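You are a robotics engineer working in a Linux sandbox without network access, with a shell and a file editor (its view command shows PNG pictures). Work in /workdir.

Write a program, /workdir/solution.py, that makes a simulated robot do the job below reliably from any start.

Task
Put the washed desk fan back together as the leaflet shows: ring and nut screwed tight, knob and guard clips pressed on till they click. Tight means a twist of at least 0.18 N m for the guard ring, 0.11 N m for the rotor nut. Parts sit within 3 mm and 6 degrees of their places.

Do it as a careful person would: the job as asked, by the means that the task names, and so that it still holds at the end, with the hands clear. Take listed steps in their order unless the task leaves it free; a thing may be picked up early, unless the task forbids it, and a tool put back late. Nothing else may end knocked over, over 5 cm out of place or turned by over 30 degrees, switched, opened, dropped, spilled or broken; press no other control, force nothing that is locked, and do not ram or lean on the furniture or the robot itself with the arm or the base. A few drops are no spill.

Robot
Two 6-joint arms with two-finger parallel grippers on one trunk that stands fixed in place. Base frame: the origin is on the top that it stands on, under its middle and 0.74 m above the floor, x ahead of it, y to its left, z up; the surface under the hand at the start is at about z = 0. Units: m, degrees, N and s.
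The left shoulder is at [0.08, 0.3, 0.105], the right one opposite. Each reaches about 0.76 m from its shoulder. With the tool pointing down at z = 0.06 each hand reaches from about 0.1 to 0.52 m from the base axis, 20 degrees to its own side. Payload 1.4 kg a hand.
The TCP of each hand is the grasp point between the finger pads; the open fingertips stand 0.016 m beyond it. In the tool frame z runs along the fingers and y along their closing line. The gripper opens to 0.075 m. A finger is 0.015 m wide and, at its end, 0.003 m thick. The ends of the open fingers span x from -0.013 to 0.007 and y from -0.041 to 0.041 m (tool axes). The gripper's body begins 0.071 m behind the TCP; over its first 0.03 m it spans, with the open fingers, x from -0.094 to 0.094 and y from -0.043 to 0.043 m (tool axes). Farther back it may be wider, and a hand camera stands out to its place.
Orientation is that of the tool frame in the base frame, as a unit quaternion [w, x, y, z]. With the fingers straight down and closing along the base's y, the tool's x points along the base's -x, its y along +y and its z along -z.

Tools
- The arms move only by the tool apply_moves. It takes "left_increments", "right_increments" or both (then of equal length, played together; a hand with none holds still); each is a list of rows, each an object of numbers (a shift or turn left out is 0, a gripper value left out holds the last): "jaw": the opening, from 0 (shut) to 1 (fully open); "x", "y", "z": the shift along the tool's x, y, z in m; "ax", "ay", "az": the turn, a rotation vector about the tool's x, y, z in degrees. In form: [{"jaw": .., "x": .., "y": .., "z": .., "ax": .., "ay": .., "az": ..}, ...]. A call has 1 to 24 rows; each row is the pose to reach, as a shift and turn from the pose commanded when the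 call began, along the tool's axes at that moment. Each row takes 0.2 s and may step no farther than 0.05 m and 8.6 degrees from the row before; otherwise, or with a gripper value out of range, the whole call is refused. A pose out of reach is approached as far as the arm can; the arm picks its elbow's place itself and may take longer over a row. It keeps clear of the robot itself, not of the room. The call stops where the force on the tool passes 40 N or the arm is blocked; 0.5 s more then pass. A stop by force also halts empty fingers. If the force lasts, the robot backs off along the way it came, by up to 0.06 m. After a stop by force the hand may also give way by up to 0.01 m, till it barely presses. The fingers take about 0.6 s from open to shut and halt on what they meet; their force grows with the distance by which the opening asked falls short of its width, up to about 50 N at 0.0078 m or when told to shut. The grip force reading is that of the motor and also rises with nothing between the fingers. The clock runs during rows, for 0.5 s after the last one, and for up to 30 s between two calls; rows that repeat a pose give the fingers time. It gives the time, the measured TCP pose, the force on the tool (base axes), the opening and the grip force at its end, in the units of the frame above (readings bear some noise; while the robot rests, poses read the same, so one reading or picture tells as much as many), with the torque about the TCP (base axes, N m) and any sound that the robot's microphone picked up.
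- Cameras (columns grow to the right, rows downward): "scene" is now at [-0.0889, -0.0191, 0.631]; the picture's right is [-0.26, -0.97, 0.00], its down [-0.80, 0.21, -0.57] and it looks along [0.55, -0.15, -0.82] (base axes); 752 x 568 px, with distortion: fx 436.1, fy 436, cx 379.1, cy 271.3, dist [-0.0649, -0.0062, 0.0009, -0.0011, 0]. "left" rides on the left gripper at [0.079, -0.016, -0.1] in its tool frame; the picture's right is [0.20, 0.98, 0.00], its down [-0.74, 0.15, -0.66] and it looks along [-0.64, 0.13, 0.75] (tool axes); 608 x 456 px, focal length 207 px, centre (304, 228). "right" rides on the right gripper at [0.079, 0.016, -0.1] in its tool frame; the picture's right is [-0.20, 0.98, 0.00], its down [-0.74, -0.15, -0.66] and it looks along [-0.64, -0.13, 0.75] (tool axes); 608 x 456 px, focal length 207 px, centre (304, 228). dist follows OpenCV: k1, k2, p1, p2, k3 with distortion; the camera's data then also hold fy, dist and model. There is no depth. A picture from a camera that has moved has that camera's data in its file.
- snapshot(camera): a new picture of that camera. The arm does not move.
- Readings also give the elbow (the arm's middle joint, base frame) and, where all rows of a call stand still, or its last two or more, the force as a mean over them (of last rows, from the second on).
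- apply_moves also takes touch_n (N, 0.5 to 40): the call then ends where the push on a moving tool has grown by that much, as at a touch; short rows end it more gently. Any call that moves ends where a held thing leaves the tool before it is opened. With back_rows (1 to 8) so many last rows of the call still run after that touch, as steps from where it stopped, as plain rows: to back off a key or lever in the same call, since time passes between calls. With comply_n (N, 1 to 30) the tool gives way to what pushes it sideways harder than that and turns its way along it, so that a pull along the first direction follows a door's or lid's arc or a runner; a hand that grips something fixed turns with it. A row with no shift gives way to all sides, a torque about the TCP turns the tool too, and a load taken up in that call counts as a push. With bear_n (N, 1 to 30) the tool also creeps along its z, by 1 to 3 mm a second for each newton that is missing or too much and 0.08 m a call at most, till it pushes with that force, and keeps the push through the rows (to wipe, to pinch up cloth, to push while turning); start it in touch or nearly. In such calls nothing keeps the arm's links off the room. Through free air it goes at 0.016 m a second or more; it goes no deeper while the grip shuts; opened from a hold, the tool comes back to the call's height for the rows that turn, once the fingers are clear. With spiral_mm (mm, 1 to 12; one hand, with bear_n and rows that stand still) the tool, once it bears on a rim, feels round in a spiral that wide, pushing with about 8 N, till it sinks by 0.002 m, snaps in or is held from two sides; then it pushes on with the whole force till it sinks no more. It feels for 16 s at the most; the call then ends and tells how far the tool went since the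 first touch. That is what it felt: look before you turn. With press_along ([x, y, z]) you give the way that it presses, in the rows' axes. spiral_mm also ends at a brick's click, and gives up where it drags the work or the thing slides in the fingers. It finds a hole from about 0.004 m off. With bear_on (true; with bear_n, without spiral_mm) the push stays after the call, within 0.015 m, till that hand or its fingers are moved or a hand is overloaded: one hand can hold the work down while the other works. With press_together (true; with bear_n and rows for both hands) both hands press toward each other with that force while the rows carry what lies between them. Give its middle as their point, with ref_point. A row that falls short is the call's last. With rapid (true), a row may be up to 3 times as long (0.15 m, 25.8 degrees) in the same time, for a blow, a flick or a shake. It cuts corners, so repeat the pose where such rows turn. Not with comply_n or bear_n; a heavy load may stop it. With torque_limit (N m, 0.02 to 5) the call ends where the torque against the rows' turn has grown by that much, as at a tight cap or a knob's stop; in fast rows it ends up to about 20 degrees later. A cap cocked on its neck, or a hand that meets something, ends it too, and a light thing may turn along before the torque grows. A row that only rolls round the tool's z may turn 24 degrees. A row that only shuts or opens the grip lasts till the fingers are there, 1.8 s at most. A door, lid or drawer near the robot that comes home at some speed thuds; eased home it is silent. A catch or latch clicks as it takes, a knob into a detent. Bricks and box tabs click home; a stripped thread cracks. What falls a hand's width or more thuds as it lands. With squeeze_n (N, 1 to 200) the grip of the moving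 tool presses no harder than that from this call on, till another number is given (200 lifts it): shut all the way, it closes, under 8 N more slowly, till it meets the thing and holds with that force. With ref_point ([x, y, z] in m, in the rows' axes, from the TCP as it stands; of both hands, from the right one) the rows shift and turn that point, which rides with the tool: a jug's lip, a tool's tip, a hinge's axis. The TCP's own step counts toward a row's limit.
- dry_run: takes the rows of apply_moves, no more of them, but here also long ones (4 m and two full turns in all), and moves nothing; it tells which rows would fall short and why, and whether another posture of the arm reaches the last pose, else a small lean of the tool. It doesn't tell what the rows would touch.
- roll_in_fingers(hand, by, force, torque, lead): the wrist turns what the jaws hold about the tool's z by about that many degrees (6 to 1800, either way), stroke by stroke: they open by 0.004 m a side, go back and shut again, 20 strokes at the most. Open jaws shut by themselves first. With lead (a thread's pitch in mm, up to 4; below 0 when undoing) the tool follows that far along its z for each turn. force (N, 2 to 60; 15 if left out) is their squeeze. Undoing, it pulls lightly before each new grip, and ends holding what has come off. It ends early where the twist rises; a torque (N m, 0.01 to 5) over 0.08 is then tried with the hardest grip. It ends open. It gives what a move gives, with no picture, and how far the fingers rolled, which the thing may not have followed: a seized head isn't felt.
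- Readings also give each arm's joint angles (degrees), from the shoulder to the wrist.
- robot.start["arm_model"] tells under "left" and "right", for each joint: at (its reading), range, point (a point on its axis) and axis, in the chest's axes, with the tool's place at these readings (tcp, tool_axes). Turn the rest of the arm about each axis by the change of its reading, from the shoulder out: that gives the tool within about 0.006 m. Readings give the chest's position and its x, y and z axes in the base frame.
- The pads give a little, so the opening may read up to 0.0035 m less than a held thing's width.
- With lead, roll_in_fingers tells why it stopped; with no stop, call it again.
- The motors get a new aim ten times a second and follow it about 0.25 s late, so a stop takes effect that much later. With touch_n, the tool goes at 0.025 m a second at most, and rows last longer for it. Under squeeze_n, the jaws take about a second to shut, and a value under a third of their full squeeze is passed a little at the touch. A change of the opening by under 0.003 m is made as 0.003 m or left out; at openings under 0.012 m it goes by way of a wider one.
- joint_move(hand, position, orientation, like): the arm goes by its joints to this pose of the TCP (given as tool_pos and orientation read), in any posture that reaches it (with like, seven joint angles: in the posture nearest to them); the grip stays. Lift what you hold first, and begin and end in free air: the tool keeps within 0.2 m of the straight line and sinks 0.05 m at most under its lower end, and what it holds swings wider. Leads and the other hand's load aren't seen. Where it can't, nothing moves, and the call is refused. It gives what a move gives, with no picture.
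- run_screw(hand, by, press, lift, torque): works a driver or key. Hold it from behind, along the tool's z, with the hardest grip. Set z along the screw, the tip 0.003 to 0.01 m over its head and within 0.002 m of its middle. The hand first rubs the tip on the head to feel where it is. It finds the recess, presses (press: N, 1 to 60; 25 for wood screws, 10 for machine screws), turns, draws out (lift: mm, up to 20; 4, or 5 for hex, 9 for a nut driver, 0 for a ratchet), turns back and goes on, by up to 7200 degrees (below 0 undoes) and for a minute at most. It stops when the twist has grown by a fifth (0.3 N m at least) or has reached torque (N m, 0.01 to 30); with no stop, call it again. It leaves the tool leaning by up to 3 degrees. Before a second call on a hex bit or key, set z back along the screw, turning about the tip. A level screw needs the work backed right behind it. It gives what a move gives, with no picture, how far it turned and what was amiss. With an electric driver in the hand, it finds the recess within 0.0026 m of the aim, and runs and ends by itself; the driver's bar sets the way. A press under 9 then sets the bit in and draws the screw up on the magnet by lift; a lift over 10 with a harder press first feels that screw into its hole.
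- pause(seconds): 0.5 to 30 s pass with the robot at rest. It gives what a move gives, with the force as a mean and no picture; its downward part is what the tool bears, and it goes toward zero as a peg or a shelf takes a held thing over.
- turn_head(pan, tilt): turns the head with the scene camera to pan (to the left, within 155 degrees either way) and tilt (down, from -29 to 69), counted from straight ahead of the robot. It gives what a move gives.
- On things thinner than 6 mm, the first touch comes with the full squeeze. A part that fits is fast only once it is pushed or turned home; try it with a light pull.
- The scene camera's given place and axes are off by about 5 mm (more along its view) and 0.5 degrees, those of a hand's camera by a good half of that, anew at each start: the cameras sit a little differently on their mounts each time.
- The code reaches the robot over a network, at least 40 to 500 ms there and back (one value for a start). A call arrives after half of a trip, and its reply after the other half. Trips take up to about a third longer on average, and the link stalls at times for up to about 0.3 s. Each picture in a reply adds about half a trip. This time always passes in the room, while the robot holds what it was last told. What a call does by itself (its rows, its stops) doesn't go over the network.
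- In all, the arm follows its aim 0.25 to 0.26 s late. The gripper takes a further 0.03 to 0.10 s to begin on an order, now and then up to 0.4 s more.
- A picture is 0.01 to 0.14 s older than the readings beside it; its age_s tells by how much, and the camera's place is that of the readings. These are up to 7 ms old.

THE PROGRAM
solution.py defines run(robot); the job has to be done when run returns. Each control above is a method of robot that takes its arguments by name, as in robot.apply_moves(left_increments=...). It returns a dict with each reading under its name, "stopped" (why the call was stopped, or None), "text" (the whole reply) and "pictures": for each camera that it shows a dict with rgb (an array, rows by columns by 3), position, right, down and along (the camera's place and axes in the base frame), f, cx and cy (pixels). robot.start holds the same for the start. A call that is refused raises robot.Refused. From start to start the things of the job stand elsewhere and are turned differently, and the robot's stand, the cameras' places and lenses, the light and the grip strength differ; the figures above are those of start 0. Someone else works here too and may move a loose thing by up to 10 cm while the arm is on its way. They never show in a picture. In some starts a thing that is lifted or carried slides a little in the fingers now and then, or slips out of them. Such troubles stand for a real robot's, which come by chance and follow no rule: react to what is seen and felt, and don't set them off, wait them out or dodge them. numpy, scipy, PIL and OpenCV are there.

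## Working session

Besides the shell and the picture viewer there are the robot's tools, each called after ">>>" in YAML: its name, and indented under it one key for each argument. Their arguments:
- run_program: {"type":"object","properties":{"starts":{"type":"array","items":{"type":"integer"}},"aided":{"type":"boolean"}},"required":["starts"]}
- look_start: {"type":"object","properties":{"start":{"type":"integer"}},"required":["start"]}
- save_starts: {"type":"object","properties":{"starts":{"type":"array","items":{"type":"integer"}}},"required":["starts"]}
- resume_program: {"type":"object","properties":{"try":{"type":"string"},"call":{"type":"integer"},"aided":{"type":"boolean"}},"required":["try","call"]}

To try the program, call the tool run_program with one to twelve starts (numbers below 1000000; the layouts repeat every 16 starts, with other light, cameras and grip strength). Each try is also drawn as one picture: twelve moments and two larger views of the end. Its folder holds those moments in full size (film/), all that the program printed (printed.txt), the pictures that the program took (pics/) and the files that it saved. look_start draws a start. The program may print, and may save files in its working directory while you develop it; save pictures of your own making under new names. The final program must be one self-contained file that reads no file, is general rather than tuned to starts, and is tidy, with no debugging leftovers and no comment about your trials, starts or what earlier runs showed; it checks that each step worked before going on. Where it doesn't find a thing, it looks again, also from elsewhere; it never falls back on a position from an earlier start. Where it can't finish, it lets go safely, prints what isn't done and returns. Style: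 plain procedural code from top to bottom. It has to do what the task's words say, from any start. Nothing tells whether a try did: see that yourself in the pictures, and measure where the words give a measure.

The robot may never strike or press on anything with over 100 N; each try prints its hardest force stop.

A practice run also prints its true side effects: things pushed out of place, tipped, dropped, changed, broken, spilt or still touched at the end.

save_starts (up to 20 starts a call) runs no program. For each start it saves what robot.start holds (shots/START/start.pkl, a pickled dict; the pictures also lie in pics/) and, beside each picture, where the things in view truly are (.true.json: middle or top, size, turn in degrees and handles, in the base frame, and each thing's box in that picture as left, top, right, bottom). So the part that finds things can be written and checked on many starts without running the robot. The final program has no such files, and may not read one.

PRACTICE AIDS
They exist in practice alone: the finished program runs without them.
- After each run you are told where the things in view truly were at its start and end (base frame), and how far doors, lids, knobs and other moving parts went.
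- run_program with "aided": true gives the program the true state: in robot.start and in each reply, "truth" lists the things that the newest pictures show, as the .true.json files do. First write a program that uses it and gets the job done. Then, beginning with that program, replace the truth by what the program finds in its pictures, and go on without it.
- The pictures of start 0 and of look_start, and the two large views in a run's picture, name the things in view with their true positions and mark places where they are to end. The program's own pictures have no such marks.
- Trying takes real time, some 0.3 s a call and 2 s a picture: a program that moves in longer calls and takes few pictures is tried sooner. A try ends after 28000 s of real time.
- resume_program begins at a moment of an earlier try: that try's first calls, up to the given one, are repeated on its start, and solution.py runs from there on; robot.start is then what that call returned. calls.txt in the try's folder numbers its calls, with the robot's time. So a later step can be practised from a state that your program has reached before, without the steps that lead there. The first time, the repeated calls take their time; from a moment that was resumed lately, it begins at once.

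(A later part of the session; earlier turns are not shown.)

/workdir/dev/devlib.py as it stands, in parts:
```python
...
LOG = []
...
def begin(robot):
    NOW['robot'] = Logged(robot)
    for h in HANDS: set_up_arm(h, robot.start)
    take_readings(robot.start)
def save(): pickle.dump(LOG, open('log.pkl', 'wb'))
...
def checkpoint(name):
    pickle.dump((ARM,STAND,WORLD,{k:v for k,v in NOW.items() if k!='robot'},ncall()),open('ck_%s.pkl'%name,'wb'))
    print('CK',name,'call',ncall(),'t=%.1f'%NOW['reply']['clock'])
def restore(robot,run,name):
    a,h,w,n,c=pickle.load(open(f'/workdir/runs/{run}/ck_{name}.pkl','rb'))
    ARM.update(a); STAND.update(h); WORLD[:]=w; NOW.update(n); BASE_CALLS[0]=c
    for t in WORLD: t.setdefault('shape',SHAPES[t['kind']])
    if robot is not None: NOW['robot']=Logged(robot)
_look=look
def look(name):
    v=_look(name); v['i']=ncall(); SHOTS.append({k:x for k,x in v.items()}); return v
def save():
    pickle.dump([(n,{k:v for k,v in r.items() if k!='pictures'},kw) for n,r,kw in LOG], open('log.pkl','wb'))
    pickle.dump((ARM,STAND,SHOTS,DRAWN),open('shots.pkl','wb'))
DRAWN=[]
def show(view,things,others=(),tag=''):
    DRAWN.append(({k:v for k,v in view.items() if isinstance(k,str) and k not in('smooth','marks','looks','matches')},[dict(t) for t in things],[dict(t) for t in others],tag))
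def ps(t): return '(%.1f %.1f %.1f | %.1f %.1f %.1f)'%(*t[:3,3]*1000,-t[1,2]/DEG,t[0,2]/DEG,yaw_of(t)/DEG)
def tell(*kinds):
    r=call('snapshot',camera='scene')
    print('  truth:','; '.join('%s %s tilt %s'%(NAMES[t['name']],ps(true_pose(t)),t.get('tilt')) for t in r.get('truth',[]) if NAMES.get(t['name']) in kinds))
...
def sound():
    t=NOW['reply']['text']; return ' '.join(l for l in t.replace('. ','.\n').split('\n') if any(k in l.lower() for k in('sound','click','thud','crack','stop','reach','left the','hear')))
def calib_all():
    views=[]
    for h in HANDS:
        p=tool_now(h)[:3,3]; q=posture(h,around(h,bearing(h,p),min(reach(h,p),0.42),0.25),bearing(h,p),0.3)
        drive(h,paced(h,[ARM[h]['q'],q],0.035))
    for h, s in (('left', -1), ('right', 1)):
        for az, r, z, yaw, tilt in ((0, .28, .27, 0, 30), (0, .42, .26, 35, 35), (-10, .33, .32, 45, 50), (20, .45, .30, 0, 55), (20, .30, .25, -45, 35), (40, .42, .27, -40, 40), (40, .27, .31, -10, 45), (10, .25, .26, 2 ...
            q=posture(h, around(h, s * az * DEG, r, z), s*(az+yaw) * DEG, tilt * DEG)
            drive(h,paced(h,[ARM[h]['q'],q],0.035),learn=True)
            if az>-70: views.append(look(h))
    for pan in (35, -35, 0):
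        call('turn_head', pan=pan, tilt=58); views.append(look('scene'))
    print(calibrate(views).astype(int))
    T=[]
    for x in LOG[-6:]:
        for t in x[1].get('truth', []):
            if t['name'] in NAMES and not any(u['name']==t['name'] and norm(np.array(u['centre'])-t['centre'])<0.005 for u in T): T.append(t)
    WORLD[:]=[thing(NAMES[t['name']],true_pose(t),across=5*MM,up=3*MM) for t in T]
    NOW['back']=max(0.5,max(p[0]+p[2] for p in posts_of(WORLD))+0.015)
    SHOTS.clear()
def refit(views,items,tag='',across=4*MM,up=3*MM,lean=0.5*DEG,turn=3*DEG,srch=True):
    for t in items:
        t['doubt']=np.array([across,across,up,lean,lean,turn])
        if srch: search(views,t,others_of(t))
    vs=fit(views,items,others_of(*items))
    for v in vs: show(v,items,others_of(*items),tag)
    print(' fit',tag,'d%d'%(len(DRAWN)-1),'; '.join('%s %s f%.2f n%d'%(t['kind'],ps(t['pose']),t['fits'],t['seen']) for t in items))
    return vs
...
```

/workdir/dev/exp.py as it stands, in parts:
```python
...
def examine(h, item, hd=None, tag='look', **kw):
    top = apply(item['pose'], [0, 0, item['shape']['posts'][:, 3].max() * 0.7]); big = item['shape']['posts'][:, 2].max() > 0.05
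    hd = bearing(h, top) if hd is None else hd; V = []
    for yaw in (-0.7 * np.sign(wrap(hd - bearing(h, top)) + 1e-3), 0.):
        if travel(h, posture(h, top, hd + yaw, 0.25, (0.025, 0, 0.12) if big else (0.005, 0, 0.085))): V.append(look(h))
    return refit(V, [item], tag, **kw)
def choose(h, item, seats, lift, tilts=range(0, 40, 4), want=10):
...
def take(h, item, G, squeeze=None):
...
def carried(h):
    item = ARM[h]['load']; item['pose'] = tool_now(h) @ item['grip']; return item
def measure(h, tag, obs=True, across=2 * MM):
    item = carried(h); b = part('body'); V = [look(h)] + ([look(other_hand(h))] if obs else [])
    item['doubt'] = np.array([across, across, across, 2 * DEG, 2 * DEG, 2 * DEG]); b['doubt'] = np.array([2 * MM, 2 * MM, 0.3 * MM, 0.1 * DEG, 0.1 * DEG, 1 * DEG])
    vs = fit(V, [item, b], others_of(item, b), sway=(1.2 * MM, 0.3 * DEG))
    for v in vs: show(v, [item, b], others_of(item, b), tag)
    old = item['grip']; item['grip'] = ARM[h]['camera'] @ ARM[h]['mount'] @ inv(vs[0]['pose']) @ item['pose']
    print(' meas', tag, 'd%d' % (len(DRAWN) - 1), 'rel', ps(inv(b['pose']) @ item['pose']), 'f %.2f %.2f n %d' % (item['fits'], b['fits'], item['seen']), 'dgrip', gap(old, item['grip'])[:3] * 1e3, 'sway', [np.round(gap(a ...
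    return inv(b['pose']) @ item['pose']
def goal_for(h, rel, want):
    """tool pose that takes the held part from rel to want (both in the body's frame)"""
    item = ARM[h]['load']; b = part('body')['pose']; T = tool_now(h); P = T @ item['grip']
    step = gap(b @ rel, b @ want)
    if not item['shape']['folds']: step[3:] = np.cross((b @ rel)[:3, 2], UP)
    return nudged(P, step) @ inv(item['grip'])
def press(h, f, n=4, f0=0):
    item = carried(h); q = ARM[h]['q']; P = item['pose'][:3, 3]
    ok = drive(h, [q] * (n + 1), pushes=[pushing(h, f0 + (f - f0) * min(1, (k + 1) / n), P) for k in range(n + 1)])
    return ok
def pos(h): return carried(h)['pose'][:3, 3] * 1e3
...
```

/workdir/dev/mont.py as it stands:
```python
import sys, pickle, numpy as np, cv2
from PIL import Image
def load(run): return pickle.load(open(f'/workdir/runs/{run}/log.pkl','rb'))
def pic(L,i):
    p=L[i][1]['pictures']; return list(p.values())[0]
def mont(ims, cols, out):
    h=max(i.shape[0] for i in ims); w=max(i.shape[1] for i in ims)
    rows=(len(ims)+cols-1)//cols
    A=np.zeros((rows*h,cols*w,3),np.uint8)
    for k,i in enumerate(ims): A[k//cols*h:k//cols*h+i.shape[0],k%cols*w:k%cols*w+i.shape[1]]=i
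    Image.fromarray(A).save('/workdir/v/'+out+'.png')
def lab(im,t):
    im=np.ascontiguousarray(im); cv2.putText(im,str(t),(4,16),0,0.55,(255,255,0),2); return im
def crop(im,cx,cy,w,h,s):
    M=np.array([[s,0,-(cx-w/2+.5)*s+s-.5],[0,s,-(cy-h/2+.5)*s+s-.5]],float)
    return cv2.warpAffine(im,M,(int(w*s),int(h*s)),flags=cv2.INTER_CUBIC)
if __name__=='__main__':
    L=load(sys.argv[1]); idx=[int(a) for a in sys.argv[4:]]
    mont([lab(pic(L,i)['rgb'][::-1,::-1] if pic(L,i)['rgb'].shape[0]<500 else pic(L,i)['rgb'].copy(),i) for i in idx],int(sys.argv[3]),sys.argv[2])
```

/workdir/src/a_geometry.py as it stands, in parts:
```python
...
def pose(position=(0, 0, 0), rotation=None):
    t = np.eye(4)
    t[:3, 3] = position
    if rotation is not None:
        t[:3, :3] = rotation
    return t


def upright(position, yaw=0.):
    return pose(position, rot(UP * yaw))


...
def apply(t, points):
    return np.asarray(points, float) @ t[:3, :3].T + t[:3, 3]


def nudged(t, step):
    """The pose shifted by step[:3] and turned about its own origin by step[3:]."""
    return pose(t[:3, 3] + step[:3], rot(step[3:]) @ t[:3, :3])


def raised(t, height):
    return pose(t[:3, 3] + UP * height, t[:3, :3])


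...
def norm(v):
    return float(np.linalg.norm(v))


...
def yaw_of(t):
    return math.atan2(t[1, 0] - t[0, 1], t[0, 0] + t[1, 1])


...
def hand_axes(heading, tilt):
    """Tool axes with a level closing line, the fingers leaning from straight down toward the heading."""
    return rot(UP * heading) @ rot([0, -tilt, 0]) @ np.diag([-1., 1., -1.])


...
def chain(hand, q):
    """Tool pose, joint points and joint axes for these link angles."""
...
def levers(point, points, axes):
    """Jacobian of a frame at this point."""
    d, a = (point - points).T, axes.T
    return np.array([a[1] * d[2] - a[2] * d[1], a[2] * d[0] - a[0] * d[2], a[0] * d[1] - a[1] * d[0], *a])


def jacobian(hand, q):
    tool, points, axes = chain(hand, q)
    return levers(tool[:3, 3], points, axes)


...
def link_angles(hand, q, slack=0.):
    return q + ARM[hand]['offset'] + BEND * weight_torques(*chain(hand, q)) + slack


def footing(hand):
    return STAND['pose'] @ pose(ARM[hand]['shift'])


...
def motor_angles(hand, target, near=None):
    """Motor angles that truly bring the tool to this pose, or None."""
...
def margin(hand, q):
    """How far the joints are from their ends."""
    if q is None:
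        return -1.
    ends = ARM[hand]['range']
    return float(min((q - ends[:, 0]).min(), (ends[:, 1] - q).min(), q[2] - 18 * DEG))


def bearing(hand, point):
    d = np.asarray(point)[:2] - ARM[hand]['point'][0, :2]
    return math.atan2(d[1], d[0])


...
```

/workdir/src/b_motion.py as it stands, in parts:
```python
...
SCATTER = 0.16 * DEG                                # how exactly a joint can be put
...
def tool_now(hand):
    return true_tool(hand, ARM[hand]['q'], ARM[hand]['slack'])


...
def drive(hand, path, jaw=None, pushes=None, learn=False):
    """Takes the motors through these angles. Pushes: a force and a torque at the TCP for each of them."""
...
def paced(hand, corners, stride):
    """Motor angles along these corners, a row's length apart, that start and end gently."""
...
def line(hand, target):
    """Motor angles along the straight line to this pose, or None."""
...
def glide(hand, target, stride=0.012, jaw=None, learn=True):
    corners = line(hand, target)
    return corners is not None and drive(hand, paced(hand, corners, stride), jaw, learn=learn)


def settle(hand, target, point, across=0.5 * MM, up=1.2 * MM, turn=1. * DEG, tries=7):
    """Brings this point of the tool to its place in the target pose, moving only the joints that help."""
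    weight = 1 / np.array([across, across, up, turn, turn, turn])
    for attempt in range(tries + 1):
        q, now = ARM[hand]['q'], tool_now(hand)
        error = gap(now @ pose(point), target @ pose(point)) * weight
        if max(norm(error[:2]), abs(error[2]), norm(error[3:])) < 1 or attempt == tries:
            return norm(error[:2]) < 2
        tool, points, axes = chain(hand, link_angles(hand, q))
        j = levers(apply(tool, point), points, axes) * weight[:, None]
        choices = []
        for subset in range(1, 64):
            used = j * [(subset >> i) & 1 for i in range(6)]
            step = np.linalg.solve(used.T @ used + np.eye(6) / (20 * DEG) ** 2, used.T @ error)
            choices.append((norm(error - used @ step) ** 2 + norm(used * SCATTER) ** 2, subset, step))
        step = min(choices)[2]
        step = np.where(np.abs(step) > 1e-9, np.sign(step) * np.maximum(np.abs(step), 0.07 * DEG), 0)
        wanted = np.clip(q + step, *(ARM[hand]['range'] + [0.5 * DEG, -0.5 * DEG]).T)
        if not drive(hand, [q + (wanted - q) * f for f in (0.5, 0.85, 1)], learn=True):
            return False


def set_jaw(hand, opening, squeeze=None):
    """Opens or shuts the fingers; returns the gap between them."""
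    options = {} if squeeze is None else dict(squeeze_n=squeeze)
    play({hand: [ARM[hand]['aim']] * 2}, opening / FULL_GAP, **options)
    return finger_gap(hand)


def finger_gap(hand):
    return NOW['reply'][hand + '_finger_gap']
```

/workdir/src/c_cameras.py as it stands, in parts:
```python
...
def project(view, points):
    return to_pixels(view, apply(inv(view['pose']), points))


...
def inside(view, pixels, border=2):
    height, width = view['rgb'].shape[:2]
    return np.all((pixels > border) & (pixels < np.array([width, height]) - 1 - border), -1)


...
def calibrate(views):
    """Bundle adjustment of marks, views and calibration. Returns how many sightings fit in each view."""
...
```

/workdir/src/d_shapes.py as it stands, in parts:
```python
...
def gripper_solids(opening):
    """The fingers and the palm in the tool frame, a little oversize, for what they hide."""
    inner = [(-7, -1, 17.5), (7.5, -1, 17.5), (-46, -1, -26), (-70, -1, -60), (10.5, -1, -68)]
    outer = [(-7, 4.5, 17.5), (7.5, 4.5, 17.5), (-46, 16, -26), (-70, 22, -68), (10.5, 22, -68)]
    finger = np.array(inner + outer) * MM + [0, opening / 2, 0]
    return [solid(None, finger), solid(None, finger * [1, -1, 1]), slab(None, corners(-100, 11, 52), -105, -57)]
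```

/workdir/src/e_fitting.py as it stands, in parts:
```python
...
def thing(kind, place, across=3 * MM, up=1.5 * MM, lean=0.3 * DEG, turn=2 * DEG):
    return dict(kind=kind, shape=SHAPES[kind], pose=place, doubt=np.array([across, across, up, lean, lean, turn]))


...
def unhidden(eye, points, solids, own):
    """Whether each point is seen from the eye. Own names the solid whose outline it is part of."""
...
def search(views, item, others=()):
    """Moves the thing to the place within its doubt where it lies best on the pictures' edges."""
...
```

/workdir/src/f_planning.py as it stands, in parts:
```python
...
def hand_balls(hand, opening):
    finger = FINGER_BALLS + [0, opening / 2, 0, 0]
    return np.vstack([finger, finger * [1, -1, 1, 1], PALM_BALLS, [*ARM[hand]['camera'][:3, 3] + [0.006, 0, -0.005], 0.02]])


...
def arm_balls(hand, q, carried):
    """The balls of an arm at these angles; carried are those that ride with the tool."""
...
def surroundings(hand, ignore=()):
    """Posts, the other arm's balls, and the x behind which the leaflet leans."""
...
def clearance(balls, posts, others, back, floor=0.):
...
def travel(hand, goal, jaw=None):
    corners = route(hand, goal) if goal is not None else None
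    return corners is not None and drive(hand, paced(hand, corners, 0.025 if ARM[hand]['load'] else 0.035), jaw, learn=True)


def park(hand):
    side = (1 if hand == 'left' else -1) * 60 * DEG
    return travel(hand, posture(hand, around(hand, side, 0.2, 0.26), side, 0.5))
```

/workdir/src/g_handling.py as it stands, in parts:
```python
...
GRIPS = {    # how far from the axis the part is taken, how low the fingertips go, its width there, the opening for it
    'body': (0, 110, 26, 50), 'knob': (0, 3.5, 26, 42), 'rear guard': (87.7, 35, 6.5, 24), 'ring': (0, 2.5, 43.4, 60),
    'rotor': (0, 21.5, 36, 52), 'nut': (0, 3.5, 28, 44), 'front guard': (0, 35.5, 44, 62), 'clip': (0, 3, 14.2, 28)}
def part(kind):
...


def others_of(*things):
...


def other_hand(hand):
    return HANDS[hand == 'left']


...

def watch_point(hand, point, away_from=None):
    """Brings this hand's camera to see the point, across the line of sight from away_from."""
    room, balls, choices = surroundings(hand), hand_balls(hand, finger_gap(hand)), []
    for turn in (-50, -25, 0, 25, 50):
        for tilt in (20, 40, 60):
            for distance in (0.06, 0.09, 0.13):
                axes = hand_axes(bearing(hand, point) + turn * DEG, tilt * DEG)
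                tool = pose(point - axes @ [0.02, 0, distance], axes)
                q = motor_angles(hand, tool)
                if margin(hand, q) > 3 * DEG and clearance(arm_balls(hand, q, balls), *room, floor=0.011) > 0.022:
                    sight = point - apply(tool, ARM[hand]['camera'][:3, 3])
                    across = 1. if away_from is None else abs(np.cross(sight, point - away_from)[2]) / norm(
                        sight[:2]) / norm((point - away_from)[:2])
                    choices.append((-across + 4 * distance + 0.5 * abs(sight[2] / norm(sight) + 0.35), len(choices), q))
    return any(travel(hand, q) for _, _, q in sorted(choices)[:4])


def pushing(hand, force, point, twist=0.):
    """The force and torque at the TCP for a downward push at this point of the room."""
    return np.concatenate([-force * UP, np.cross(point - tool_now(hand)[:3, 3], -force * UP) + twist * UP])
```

```bash
cd /workdir; python - <<'E'
g=open('src/g_handling.py').read()
i,j=g.index('def watch_point'),g.index('def pushing')
g=g[:i]+'''def watch_point(hand, point, away_from):
    """Brings this hand's camera to see the point, across the line of sight from another eye."""
    room, balls, choices = surroundings(hand), hand_balls(hand, finger_gap(hand)), []
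    other = other_hand(hand)
    solids = [(t['pose'], s) for t in others_of(ARM[other]['load']) for s in t['shape']['solids'] if s['radius'] > 0.02]
    solids += [(tool_now(other), s) for s in gripper_solids(finger_gap(other))]
    sights = point + np.array([[0, 0, 0], [0.006, 0, 0], [-0.006, 0, 0], [0, 0.006, 0], [0, -0.006, 0], [0, 0, 0.008]])
    for turn in (-60, -40, -20, 0, 20, 40, 60):
        for tilt in (25, 45, 65):
            for distance in (0.07, 0.1, 0.14, 0.19):
                axes = hand_axes(bearing(hand, point) + turn * DEG, tilt * DEG)
                tool = pose(point - axes @ [0.3 * distance, 0, distance], axes)
                eye = apply(tool, ARM[hand]['camera'][:3, 3])
                sight, first = (point - eye) / norm(point - eye), (point - away_from) / norm(point - away_from)
                across = abs(np.cross(sight, first)[2]) / norm(sight[:2]) / norm(first[:2])
                seen = unhidden(eye, sights, solids, np.zeros(len(sights))).mean()
                choices.append((4 * distance - across - seen + 0.5 * abs(sight[2] + 0.35), len(choices), tool))
    for _, _, tool in sorted(choices):
        q = motor_angles(hand, tool)
        if margin(hand, q) > 3 * DEG and clearance(arm_balls(hand, q, balls), *room, floor=0.011) > 0.022 and travel(hand, q):
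            return True
    return False


'''+g[j:]
open('src/g_handling.py','w').write(g)
v=open('dev/devlib.py').read()
v=v.replace("    print(calibrate(views).astype(int))\n","    n=calibrate(views); print(n.astype(int))\n")
v=v.replace("    NOW['back']=max(","""    big=[]
    for t in WORLD:
        if t['kind'] in ('body','rear guard','front guard'):
            c=apply(t['pose'],[0,0,0.03])
            use=[v for v,k in zip(views,n) if k>40 and inside(v,project(v,c),30) and apply(inv(v['pose']),c)[2]>0.05]
            use=sorted(use,key=lambda v:norm(c-v['pose'][:3,3])/v['f'][0])[:6]
            it=thing(t['kind'],t['pose'],6*MM,5*MM,1.5*DEG,3*DEG); search(use[:3],it); fit(use,[it],sways=[(0.2*MM,0.03*DEG)]*len(use)); big.append((it,t))
    STAND['pose']=pose((0,0,0),rot(np.cross(np.mean([it['pose'][:3,2] for it,t in big],0),UP)))
    dz=[t['pose'][2,3]-apply(STAND['pose'],it['pose'][:3,3])[2] for it,t in big]; STAND['pose'][2,3]=np.mean(dz)
    print('stand',ps(STAND['pose']),np.array(dz)*1e3,[gap(t['pose'],STAND['pose']@it['pose'])[:2]*1e3 for it,t in big])
    NOW['back']=max(""")
open('dev/devlib.py','w').write(v)
x=open('dev/exp.py').read()
i,j=x.index('def measure'),x.index('def goal_for')
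x=x[:i]+'''def measure(h, tag, obs=True, across=2 * MM):
    item = carried(h); b = part('body'); V = [look(h)] + ([look(other_hand(h))] if obs else [])
    item['axes'] = tool_now(h)[:3, :3]; item['doubt'] = np.array([across, 0.5 * MM, across, 0.7 * DEG, 2 * DEG, 0.7 * DEG]); b['doubt'] = np.array([3 * MM, 3 * MM, 2 * MM, 0.3 * DEG, 0.3 * DEG, 1 * DEG])
    if item['shape']['folds']: item['doubt'] = np.array([across, across, across, 2 * DEG, 2 * DEG, 2 * DEG])
    vs = fit(V, [item, b], others_of(item, b), spans=(4, 3, 2.2, 1.5, 1, 0.7), sways=[RIGID, LOOSE]); del item['axes']
    for v in vs: show(v, [item, b], others_of(item, b), tag)
    old = item['grip']; item['grip'] = inv(tool_now(h)) @ item['pose']
    print(' meas', tag, 'd%d' % (len(DRAWN) - 1), 'rel', ps(inv(b['pose']) @ item['pose']), 'f %.2f %.2f n %d' % (item['fits'], b['fits'], item['seen']), 'dgrip', gap(old, item['grip'])[:3] * 1e3, 'sd', np.sqrt(np.diag(item['spread'])[:3]) * 1e3, 'sway', [np.round(gap(a['pose'], c['pose'])[:3] * 1e3, 1) for a, c in zip(V[1:], vs[1:])])
    return inv(b['pose']) @ item['pose']
'''+x[j:]
x=x.replace("    return refit(V, [item], tag, **kw)","    return refit(V, [item], tag, **{'up': 0.7 * MM, 'lean': 0.2 * DEG, **kw})")
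x+='''
def move_body(h, spot):
    b = part('body'); examine(h, b)
    G, S = choose(h, b, [spot], 0.02, want=16)
    take(h, b, G)
    F = np.array([0, 0, 8, 0, 0, 0]); T = tool_now(h)
    for goal in (raised(T, 0.02), raised(S @ G, 0.02)):
        P = paced(h, line(h, goal), 0.012); drive(h, P, pushes=[F] * len(P))
    P = paced(h, line(h, raised(S @ G, -0.002)), 0.005); drive(h, P, pushes=[F * (1 - k / (len(P) - 1)) for k in range(len(P))])
    carried(h); set_jaw(h, 0.05); ARM[h]['load'] = None; glide(h, raised(tool_now(h), 0.065))
    b['pose'] = upright([*b['pose'][:2, 3], 0], yaw_of(b['pose']))
    examine(h, b); tell('body'); park(h)
def eye(h): return apply(tool_now(h), ARM[h]['camera'][:3, 3])
def let_go(h, lift=0.05):
    item = carried(h); set_jaw(h, GRIPS[item['kind']][3] * MM); ARM[h]['load'] = None; glide(h, raised(tool_now(h), lift))
'''
open('dev/exp.py','w').write(x)
E
cat > solution.py <<'E'
import sys
sys.path.insert(0, '/workdir/dev')
from exp import *
def run(robot):
    begin(robot); calib_all(); checkpoint('cal')
    b = part('body')
    move_body('right', upright((0.26, -0.01, 0), math.pi))
    checkpoint('moved')
    h = 'left'; k = part('knob'); examine(h, k)
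    want = upright([*KNOB_PIN * MM, 0.022])
    G, S = choose(h, k, [b['pose'] @ want], 0.04)
    take(h, k, G); glide(h, raised(tool_now(h), 0.04))
    print(travel(h, motor_angles(h, raised(S @ inv(k['grip']), 0.04))), glide(h, raised(S @ inv(k['grip']), 0.024)))
    print(watch_point('right', S[:3, 3] + UP * 0.015, eye(h)))
    rel = measure(h, 'high', False)
    for i in range(2):
        rel = measure(h, 'hover'); settle(h, goal_for(h, rel, raised(want, 0.011)), k['grip'][:3, 3])
    rel = measure(h, 'hover')
    checkpoint('knob_hover')
    for off in (4, 3, 2, 1):
        W = want @ pose((off * MM, 0, 0))
        settle(h, goal_for(h, rel, raised(W, 0.011)), k['grip'][:3, 3]); p0 = pos(h)
        for f in (2, 4):
            press(h, f)
        print('off', off, pos(h) - p0, sound()); rel = measure(h, 'touch')
        glide(h, goal_for(h, rel, raised(want, 0.012)), 0.005); rel = inv(b['pose']) @ carried(h)['pose']
    save()
E
```

```text
(no output)
```

>>> run_program:
  starts: [3]
  aided: true

```text
start 3: the program ran to its end; ended at 200 s after 128 calls; force stops 0; side effects: df knob is still touched; picture: runs/015_start3/film.png
truly, at the start (base frame, m): desk fan body middle [0.422, -0.052, 0.084], turned -90.0 degrees; rear guard middle [0.376, 0.378, 0.036], turned -179.0 degrees; fan rotor middle [0.304, -0.279, 0.02], turned -55.0 degrees; front guard middle [0.447, -0.432, 0.029], turned -90.0 degrees; speed knob middle [0.245, 0.217, 0.013], turned -8.0 degrees; guard ring middle [0.475, 0.165, 0.011], turned -90.0 degrees; rotor nut middle [0.407, 0.185, 0.015], turned -52.0 degrees; guard clip middle [0.202, 0.264, 0.007], turned 85.0 degrees; guard clip middle [0.329, 0.165, 0.013], turned 155.0 degrees; guard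 clip middle [0.464, -0.311, 0.013], turned 121.0 degrees; guard clip middle [0.327, -0.431, 0.013], turned -129.0 degrees; left fan tray middle [0.385, 0.275, 0.006], turned -90.0 degrees; right fan tray middle [0.385, -0.365, 0.006], turned -90.0 degrees; daisy t-shirt middle [0.332, 0.587, 0.044], its own corners (two of the hem, then the upper outer ends) [[0.34, 0.493, 0.003], [0.314, 0.597, 0.002], [0.461, 0.506, 0.012], [0.273, 0.518, 0.001]], the middle of its top edge [0.364, 0.697, 0.005], 12% lying open; desk fan leaflet middle [0.647, -0.045, 0.133], turned -90.0 degrees
truly, at the end (base frame, m): desk fan body middle [0.231, -0.015, 0.084], turned -87.0 degrees; fan rotor middle [0.304, -0.279, 0.02], turned -55.0 degrees; front guard middle [0.447, -0.432, 0.029], turned -90.0 degrees; speed knob middle [0.151, -0.021, 0.043], turned -61.0 degrees; guard ring middle [0.475, 0.165, 0.011], turned -90.0 degrees; guard clip middle [0.202, 0.264, 0.007], turned 85.0 degrees; guard clip middle [0.329, 0.165, 0.013], turned 155.0 degrees; guard clip middle [0.464, -0.311, 0.013], turned 121.0 degrees; right fan tray middle [0.385, -0.365, 0.006], turned -90.0 degrees; left fan tray middle [0.385, 0.275, 0.006], turned -90.0 degrees
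[146 199 158 328 185 235 209 172 177 148 195 148 156 164 208 122 223 248 250]
stand (0.0 0.0 -0.5 | -0.1 -0.5 -0.0) [ 0.4  -0.91 -0.91] [array([-0.52,  2.92]), array([-3.21,  1.85]), array([0.03, 2.31])]
CK cal call 42 t=64.7
 fit look d1 body (454.6 -49.9 -0.2 | -0.0 0.0 -179.4) f0.90 n747
 choose body score 1.15 tilt 24 rel 18 -5 ease 1.00 1.00
 fit above d2 body (454.5 -49.5 -0.5 | 0.1 0.0 -179.8) f0.86 n426
 take (True, True, True) gap 24.8 57.3 grip err [-0.9  -0.25 -0.3 ]
 fit look d4 body (263.2 -11.3 -0.7 | -0.0 0.2 -176.3) f0.88 n750
  truth: body (265.0 -13.2 0.0 | -0.0 0.0 -177.0) tilt 0
CK moved call 63 t=114.2
 fit look d6 knob (241.0 218.7 5.1 | -0.0 -0.0 -9.7) f0.91 n134
 choose knob score 0.64 tilt 12 rel 4 -0 ease 1.00 0.50
 fit above d7 knob (241.0 219.0 5.3 | -0.0 -0.2 -9.5) f0.92 n77
 take (True, True, True) gap 24.5 57.1 grip err [-0.24  0.31  0.45]
True True
False
 meas high d8 rel (113.4 1.2 45.9 | -0.7 -0.1 111.9) f 0.88 0.71 n 49 dgrip [-0.09 -0.33 -0.18] sd [0.47 0.99 1.01] sway []
 meas hover d10 rel (113.8 0.4 46.9 | -1.0 -0.2 111.9) f 0.69 0.62 n 81 dgrip [ 0.72 -0.19 -1.05] sd [0.26 0.42 0.38] sway [array([ 0.9, -0.7,  0.3])]
 meas hover d12 rel (111.8 -0.3 32.5 | -0.5 0.8 112.3) f 0.69 0.64 n 77 dgrip [ 0.26 -0.06 -0.42] sd [0.28 0.49 0.43] sway [array([-0.9, -1.5,  1.5])]
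 meas hover d14 rel (112.4 -0.6 32.1 | -0.4 0.8 112.9) f 0.66 0.71 n 78 dgrip [ 0.3  -0.04 -0.29] sd [0.27 0.51 0.45] sway [array([-1.5, -1.5,  3.2])]
CK knob_hover call 92 t=157.6
off 4 [-0.23  0.43 -0.54] 
 meas touch d16 rel (114.5 -0.2 32.2 | 0.2 -0.0 113.6) f 0.63 0.71 n 77 dgrip [-0.19 -0.01  0.08] sd [0.27 0.51 0.45] sway [array([-2.1, -1.5,  2.8])]
off 3 [-0.05  0.08 -0.37] 
 meas touch d18 rel (115.0 -0.1 31.5 | -0.7 -0.5 113.8) f 0.70 0.75 n 76 dgrip [-0.64  0.09  1.19] sd [0.3  0.62 0.63] sway [array([-2. ,  1.4,  3.6])]
off 2 [-0.25  0.3  -0.5 ] 
 meas touch d20 rel (115.2 -0.0 31.6 | -0.6 -0.4 114.2) f 0.68 0.75 n 76 dgrip [-0.1   0.01  0.05] sd [0.28 0.48 0.45] sway [array([-0.8,  2. ,  3.5])]
off 1 [-3.24  1.76 -0.64] 
 meas touch d22 rel (117.6 -1.5 32.4 | 0.0 -1.0 114.0) f 0.87 0.74 n 73 dgrip [-0.13  0.11  0.08] sd [0.27 0.43 0.37] sway [array([-0.2,  2. ,  3. ])]
```

```bash
cd /workdir; python dev/see.py 015 3 500 d8 d13 r13 d14 d21 r21
```

```text
(no output)
```

View /workdir/v/a.png

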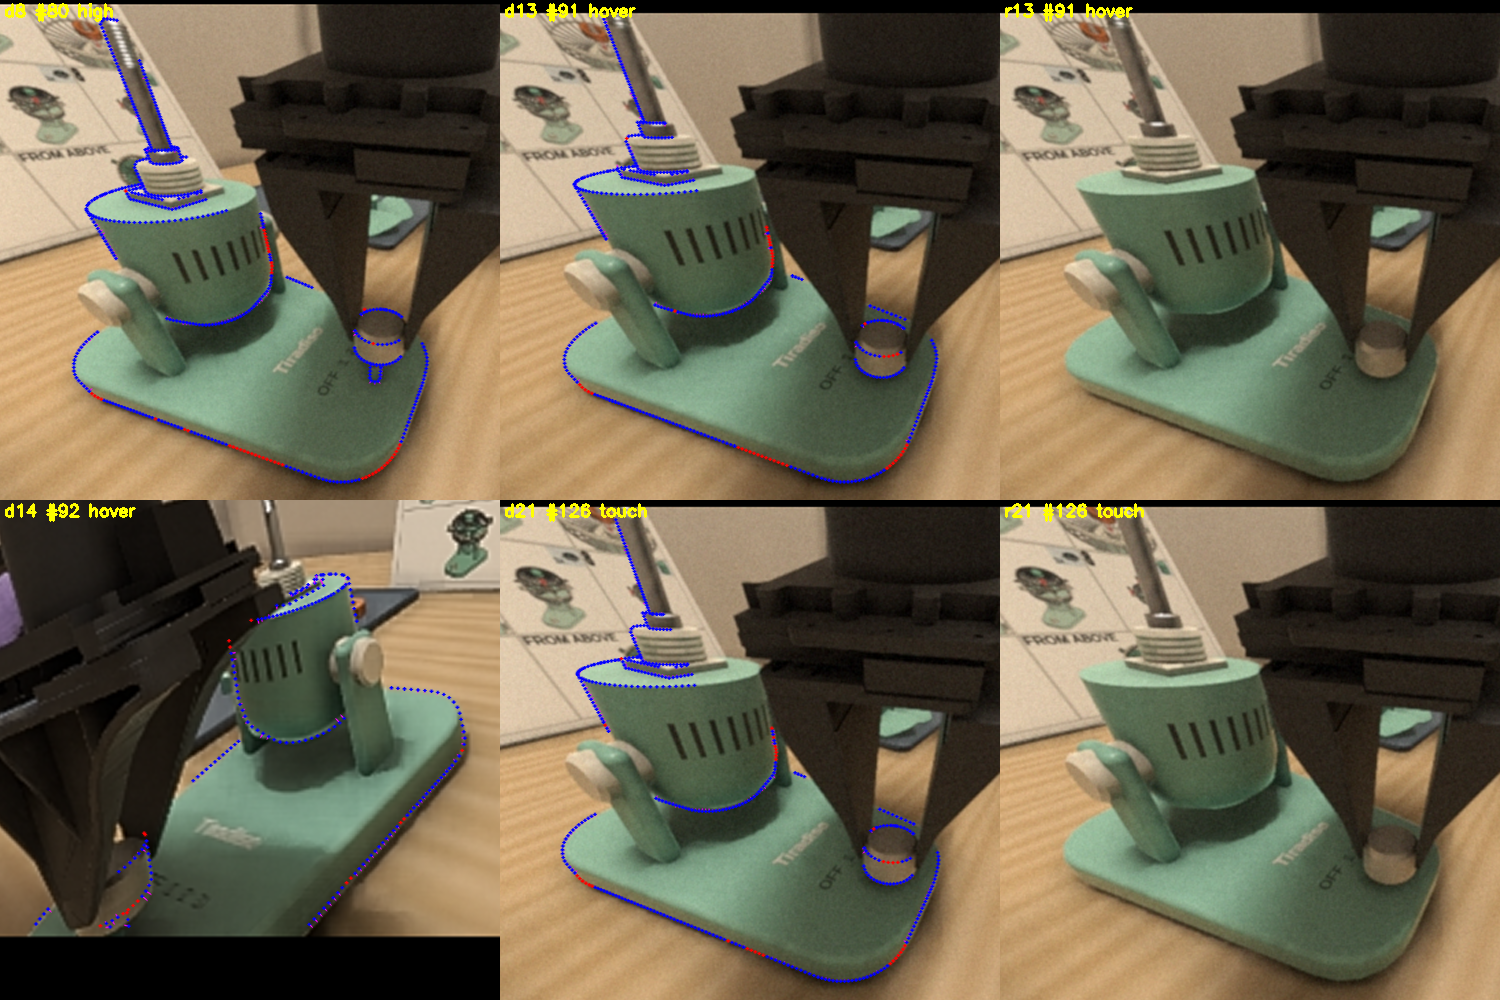

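```bash
cd /workdir; python - <<'E'
g=open('src/g_handling.py').read()
i,j=g.index('def watch_point'),g.index('def pushing')
g=g[:i]+'''def watch_point(hand, point, first_eye, size=0.008):
    """Brings this hand's camera to see what lies round the point, across the line of sight of the first eye."""
    other, camera = other_hand(hand), ARM[hand]['camera']
    solids = [(t['pose'], s) for t in others_of(ARM[other]['load']) for s in t['shape']['solids'] if s['radius'] > 0.02]
    solids += [(tool_now(other), s) for s in gripper_solids(finger_gap(other))]
    own = [(np.eye(4), s) for s in gripper_solids(finger_gap(hand))]
    room, balls = surroundings(hand), hand_balls(hand, finger_gap(hand))
    sights = point + size * np.vstack([np.eye(3), -np.eye(3)])
    first = math.atan2(*(point - first_eye)[1::-1])
    draws = np.random.default_rng(0).uniform([-1.3, 0.1, 0.17, -0.8, 0.], [1.3, 0.9, 0.4, 0.8, 1.3], (2500, 5))
    draws[:, 0] += bearing(hand, point)
    costs = 4 * draws[:, 2] - np.abs(np.sin(draws[:, 0] - first)) + 0.7 * np.abs(draws[:, 1] - 0.35) + 0.15 * np.abs(draws[:, 3])
    found = []
    for cost, (azimuth, elevation, distance, aside, tilt) in zip(np.sort(costs), draws[np.argsort(costs)]):
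        eye = point - distance * rot(UP * azimuth) @ [math.cos(elevation), 0, -math.sin(elevation)]
        axes = hand_axes(azimuth + aside, tilt)
        tool = pose(eye - axes @ camera[:3, 3], axes)
        local = apply(inv(tool @ camera), point)
        if np.any(np.abs(local[:2]) > local[2] * np.array([1., 0.75])):
            continue
        if clearance(np.c_[apply(tool, balls[:, :3]), balls[:, 3]], *room, floor=0.011) < 0.025:
            continue
        if not unhidden(camera[:3, 3], apply(inv(tool), point + 2.5 * (sights - point)), own, np.zeros(6)).all():
            continue
        q = motor_angles(hand, tool)
        if margin(hand, q) > 3 * DEG and clearance(arm_balls(hand, q, balls), *room, floor=0.011) > 0.025:
            found.append((cost - 1.5 * unhidden(eye, sights, solids, np.zeros(6)).mean(), len(found), q))
        if len(found) == 25:
            break
    return any(travel(hand, q) for _, _, q in sorted(found)[:4])


'''+g[j:]
open('src/g_handling.py','w').write(g)
b=open('src/b_motion.py').read()
i,j=b.index('def settle('),b.index('def set_jaw')
b=b[:i]+'''def dip_way(hand, point):
    """How this point of the tool moves for each metre that the shoulder alone lowers it, and the angles for that."""
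    tool, points, axes = chain(hand, link_angles(hand, ARM[hand]['q']))
    lever = footing(hand)[:3, :3] @ levers(apply(tool, point), points, axes)[:3, 1]
    return lever / -lever[2], np.eye(6)[1] / -lever[2]


def dip(hand, point, depth):
    """Lowers or lifts the hand by the shoulder alone: the other joints stick, so the path is exact."""
    q, step = ARM[hand]['q'], depth * dip_way(hand, point)[1]
    return drive(hand, [q + step * f for f in np.linspace(0, 1, 3 + int(abs(depth) / 0.002))[1:]] + [q + step])


def settle(hand, target, point, across=0.5 * MM, up=1.2 * MM, turn=1. * DEG, hover=0., tries=7):
    """Brings this point of the tool to its place in the target pose, moving only the joints that help.

    With hover it ends that much higher, from where a dip leads to the place."""
    weight = np.diag(1 / np.array([across, across, up, turn, turn, turn]))
    if hover:
        way, angles = dip_way(hand, point)
        weight[:2, 2] = way[:2] / across
        target = nudged(target, -hover * jacobian(hand, ARM[hand]['q']) @ angles)
    for attempt in range(tries + 1):
        q = ARM[hand]['q']
        error = weight @ gap(tool_now(hand) @ pose(point), target @ pose(point))
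        if max(norm(error[:2]), abs(error[2]), norm(error[3:])) < 1 or attempt == tries:
            return norm(error[:2]) < 2
        tool, points, axes = chain(hand, link_angles(hand, q))
        j = weight @ levers(apply(tool, point), points, axes)
        choices = []
        for subset in range(1, 64):
            used = j * [(subset >> i) & 1 for i in range(6)]
            step = np.linalg.solve(used.T @ used + np.eye(6) / (20 * DEG) ** 2, used.T @ error)
            choices.append((norm(error - used @ step) ** 2 + norm(used * SCATTER) ** 2, subset, step))
        step = min(choices)[2]
        step = np.where(np.abs(step) > 1e-9, np.sign(step) * np.maximum(np.abs(step), 0.07 * DEG), 0)
        wanted = np.clip(q + step, *(ARM[hand]['range'] + [0.5 * DEG, -0.5 * DEG]).T)
        if not drive(hand, [q + (wanted - q) * f for f in (0.5, 0.85, 1)], learn=True):
            return False


'''+b[j:]
open('src/b_motion.py','w').write(b)
x=open('dev/exp.py').read()
x+='''
def bring(h, item, want, entry, lift=0.015, tilts=range(0, 40, 4), tilt=10, size=0.008):
    b = part('body'); examine(h, item)
    G, S = choose(h, item, [b['pose'] @ want], entry - want[2, 3] + lift + 0.005, tilts, tilt)
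    want = inv(b['pose']) @ S
    take(h, item, G); glide(h, raised(tool_now(h), 0.04))
    top = raised(S, entry - want[2, 3])
    ok = travel(h, motor_angles(h, raised(top @ inv(item['grip']), lift)))
    print(ok, watch_point(other_hand(h), top[:3, 3], eye(h), size))
    return want
def align(h, want, entry, off=(0, 0), hover=0.005, n=2):
    item = ARM[h]['load']; W = pose([want[0, 3] + off[0] * MM, want[1, 3] + off[1] * MM, entry], want[:3, :3])
    for i in range(n):
        rel = measure(h, 'hover'); k = len(LOG); settle(h, goal_for(h, rel, W), item['grip'][:3, 3], across=0.35 * MM, up=1.5 * MM, hover=hover)
def relpos(h): return (inv(part('body')['pose']) @ carried(h)['pose'])[:3, 3] * 1e3
def taps(h, want, entry, offs, depth=0.010):
    item = ARM[h]['load']
    for off in offs:
        W = pose([want[0, 3] + off[0] * MM, want[1, 3] + off[1] * MM, entry], want[:3, :3]); k = len(LOG)
        settle(h, goal_for(h, inv(part('body')['pose']) @ carried(h)['pose'], W), item['grip'][:3, 3], across=0.3 * MM, up=1.5 * MM, hover=0.005)
        p = relpos(h); way = inv(part('body')['pose'])[:3, :3] @ dip_way(h, item['grip'][:3, 3])[0]; at = p + way * (p[2] - entry * 1e3) - want[:3, 3] * 1e3; k = len(LOG) - k
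        dip(h, item['grip'][:3, 3], depth + p[2] * MM - entry - 0.005); p = relpos(h)
        print('off', off, k, 'at', at[:2], '->', p[:2] - want[:2, 3] * 1e3, 'z %.1f' % p[2], sound())
        dip(h, item['grip'][:3, 3], p[2] * MM - entry - 0.005)
'''
open('dev/exp.py','w').write(x)
E
cat > solution.py <<'E'
import sys
sys.path.insert(0, '/workdir/dev')
from exp import *
def run(robot):
    restore(robot, '015_start3', 'moved')
    h = 'left'; k = part('knob')
    want = bring(h, k, upright([*KNOB_PIN * MM, 0.022]), 0.032)
    align(h, want, 0.032); measure(h, 'hover')
    checkpoint('knob_hover')
    taps(h, want, 0.032, [(3, 0), (2, 0), (1.3, 0), (0.6, 0), (-3, 0), (-2, 0), (-1.3, 0), (0, 3), (0, 2), (0, 1.3), (0, -3), (0, -2), (0, -1.3), (0, 0)])
    measure(h, 'end')
    save()
E
```

```text
(no output)
```

>>> resume_program:
  try: "015_start3"
  call: 63

```text
start 3: the program ran to its end; ended at 345 s after 163 calls; force stops 0; side effects: df knob is still touched; picture: runs/016_start3/film.png
truly, at the start (base frame, m): desk fan body middle [0.422, -0.052, 0.084], turned -90.0 degrees; rear guard middle [0.376, 0.378, 0.036], turned -179.0 degrees; fan rotor middle [0.304, -0.279, 0.02], turned -55.0 degrees; front guard middle [0.447, -0.432, 0.029], turned -90.0 degrees; speed knob middle [0.245, 0.217, 0.013], turned -8.0 degrees; guard ring middle [0.475, 0.165, 0.011], turned -90.0 degrees; rotor nut middle [0.407, 0.185, 0.015], turned -52.0 degrees; guard clip middle [0.202, 0.264, 0.007], turned 85.0 degrees; guard clip middle [0.329, 0.165, 0.013], turned 155.0 degrees; guard clip middle [0.464, -0.311, 0.013], turned 121.0 degrees; guard clip middle [0.327, -0.431, 0.013], turned -129.0 degrees; left fan tray middle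 [0.385, 0.275, 0.006], turned -90.0 degrees; right fan tray middle [0.385, -0.365, 0.006], turned -90.0 degrees; daisy t-shirt middle [0.332, 0.587, 0.044], its own corners (two of the hem, then the upper outer ends) [[0.34, 0.493, 0.003], [0.314, 0.597, 0.002], [0.461, 0.506, 0.012], [0.273, 0.518, 0.001]], the middle of its top edge [0.364, 0.697, 0.005], 12% lying open; desk fan leaflet middle [0.647, -0.045, 0.133], turned -90.0 degrees
truly, at the end (base frame, m): desk fan body middle [0.231, -0.015, 0.084], turned -86.0 degrees; rear guard middle [0.376, 0.378, 0.036], turned -179.0 degrees; fan rotor middle [0.304, -0.279, 0.02], turned -55.0 degrees; front guard middle [0.447, -0.432, 0.029], turned -90.0 degrees; speed knob middle [0.152, -0.024, 0.044], turned -58.0 degrees; guard ring middle [0.475, 0.165, 0.011], turned -90.0 degrees; guard clip middle [0.202, 0.264, 0.007], turned 85.0 degrees; guard clip middle [0.464, -0.311, 0.013], turned 121.0 degrees; guard clip middle [0.327, -0.431, 0.013], turned -129.0 degrees; left fan tray middle [0.385, 0.275, 0.006], turned -90.0 degrees; right fan tray middle [0.385, -0.365, 0.006], turned -90.0 degrees
 fit look d1 knob (240.6 219.0 6.0 | -0.2 0.5 -7.5) f0.92 n131
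 choose knob score 0.64 tilt 12 rel -3 -0 ease 1.00 0.50
 fit above d2 knob (240.5 219.1 6.1 | -0.2 0.3 -7.5) f0.95 n73
 take (True, True, True) gap 24.8 57.2 grip err [0.38 0.61 0.34]
True True
 meas hover d4 rel (112.4 -0.1 43.3 | -0.6 -0.0 122.0) f 0.84 0.67 n 69 dgrip [-0.47 -0.59  0.62] sd [0.29 0.46 0.42] sway [array([0.1, 1.9, 1. ])]
 meas hover d6 rel (112.5 1.0 38.2 | -1.2 -0.2 122.1) f 0.83 0.64 n 71 dgrip [ 0.05 -0.14  0.06] sd [0.27 0.44 0.4 ] sway [array([-1.3,  0. ,  1.1])]
 meas hover d8 rel (111.6 1.6 38.7 | -1.4 0.1 121.5) f 0.85 0.66 n 70 dgrip [-0.03 -0.02  0.15] sd [0.27 0.43 0.39] sway [array([-0.4,  1.9,  0.9])]
CK knob_hover call 98 t=168.4
off (3, 0) 7 at [ 2.93 -0.19] -> [2.65 0.52] z 32.1 
off (2, 0) 7 at [2.85 0.02] -> [3.34 1.12] z 32.0 
off (1.3, 0) 7 at [ 1.77 -0.04] -> [1.56 0.04] z 31.4 
off (0.6, 0) 7 at [0.15 0.32] -> [0.39 0.33] z 30.8 
off (-3, 0) 7 at [-2.5  -0.32] -> [-2.35  0.29] z 31.4 
off (-2, 0) 7 at [-1.64  0.13] -> [-1.65 -1.07] z 28.2 
off (-1.3, 0) 7 at [-1.87  0.22] -> [-1.42 -0.49] z 27.9 
off (0, 3) 7 at [-0.42  2.94] -> [-0.05  3.24] z 31.8 
off (0, 2) 7 at [0.06 1.86] -> [0.34 2.36] z 31.8 
off (0, 1.3) 7 at [0.14 0.63] -> [ 0.6  -0.04] z 30.5 
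off (0, -3) 7 at [-0.02 -2.36] -> [-0.01 -0.93] z 28.3 
off (0, -2) 7 at [-0.05 -2.19] -> [-0.25 -1.51] z 30.2 
off (0, -1.3) 7 at [-0.55 -0.84] -> [-0.73 -0.94] z 30.0 
off (0, 0) 7 at [0.3  0.45] -> [0.15 1.19] z 31.2 
 meas end d10 rel (113.7 3.6 36.6 | -1.2 0.8 119.3) f 0.82 0.69 n 73 dgrip [ 0.05 -0.01 -0.36] sd [0.26 0.44 0.38] sway [array([0.2, 1.8, 1.6])]
```

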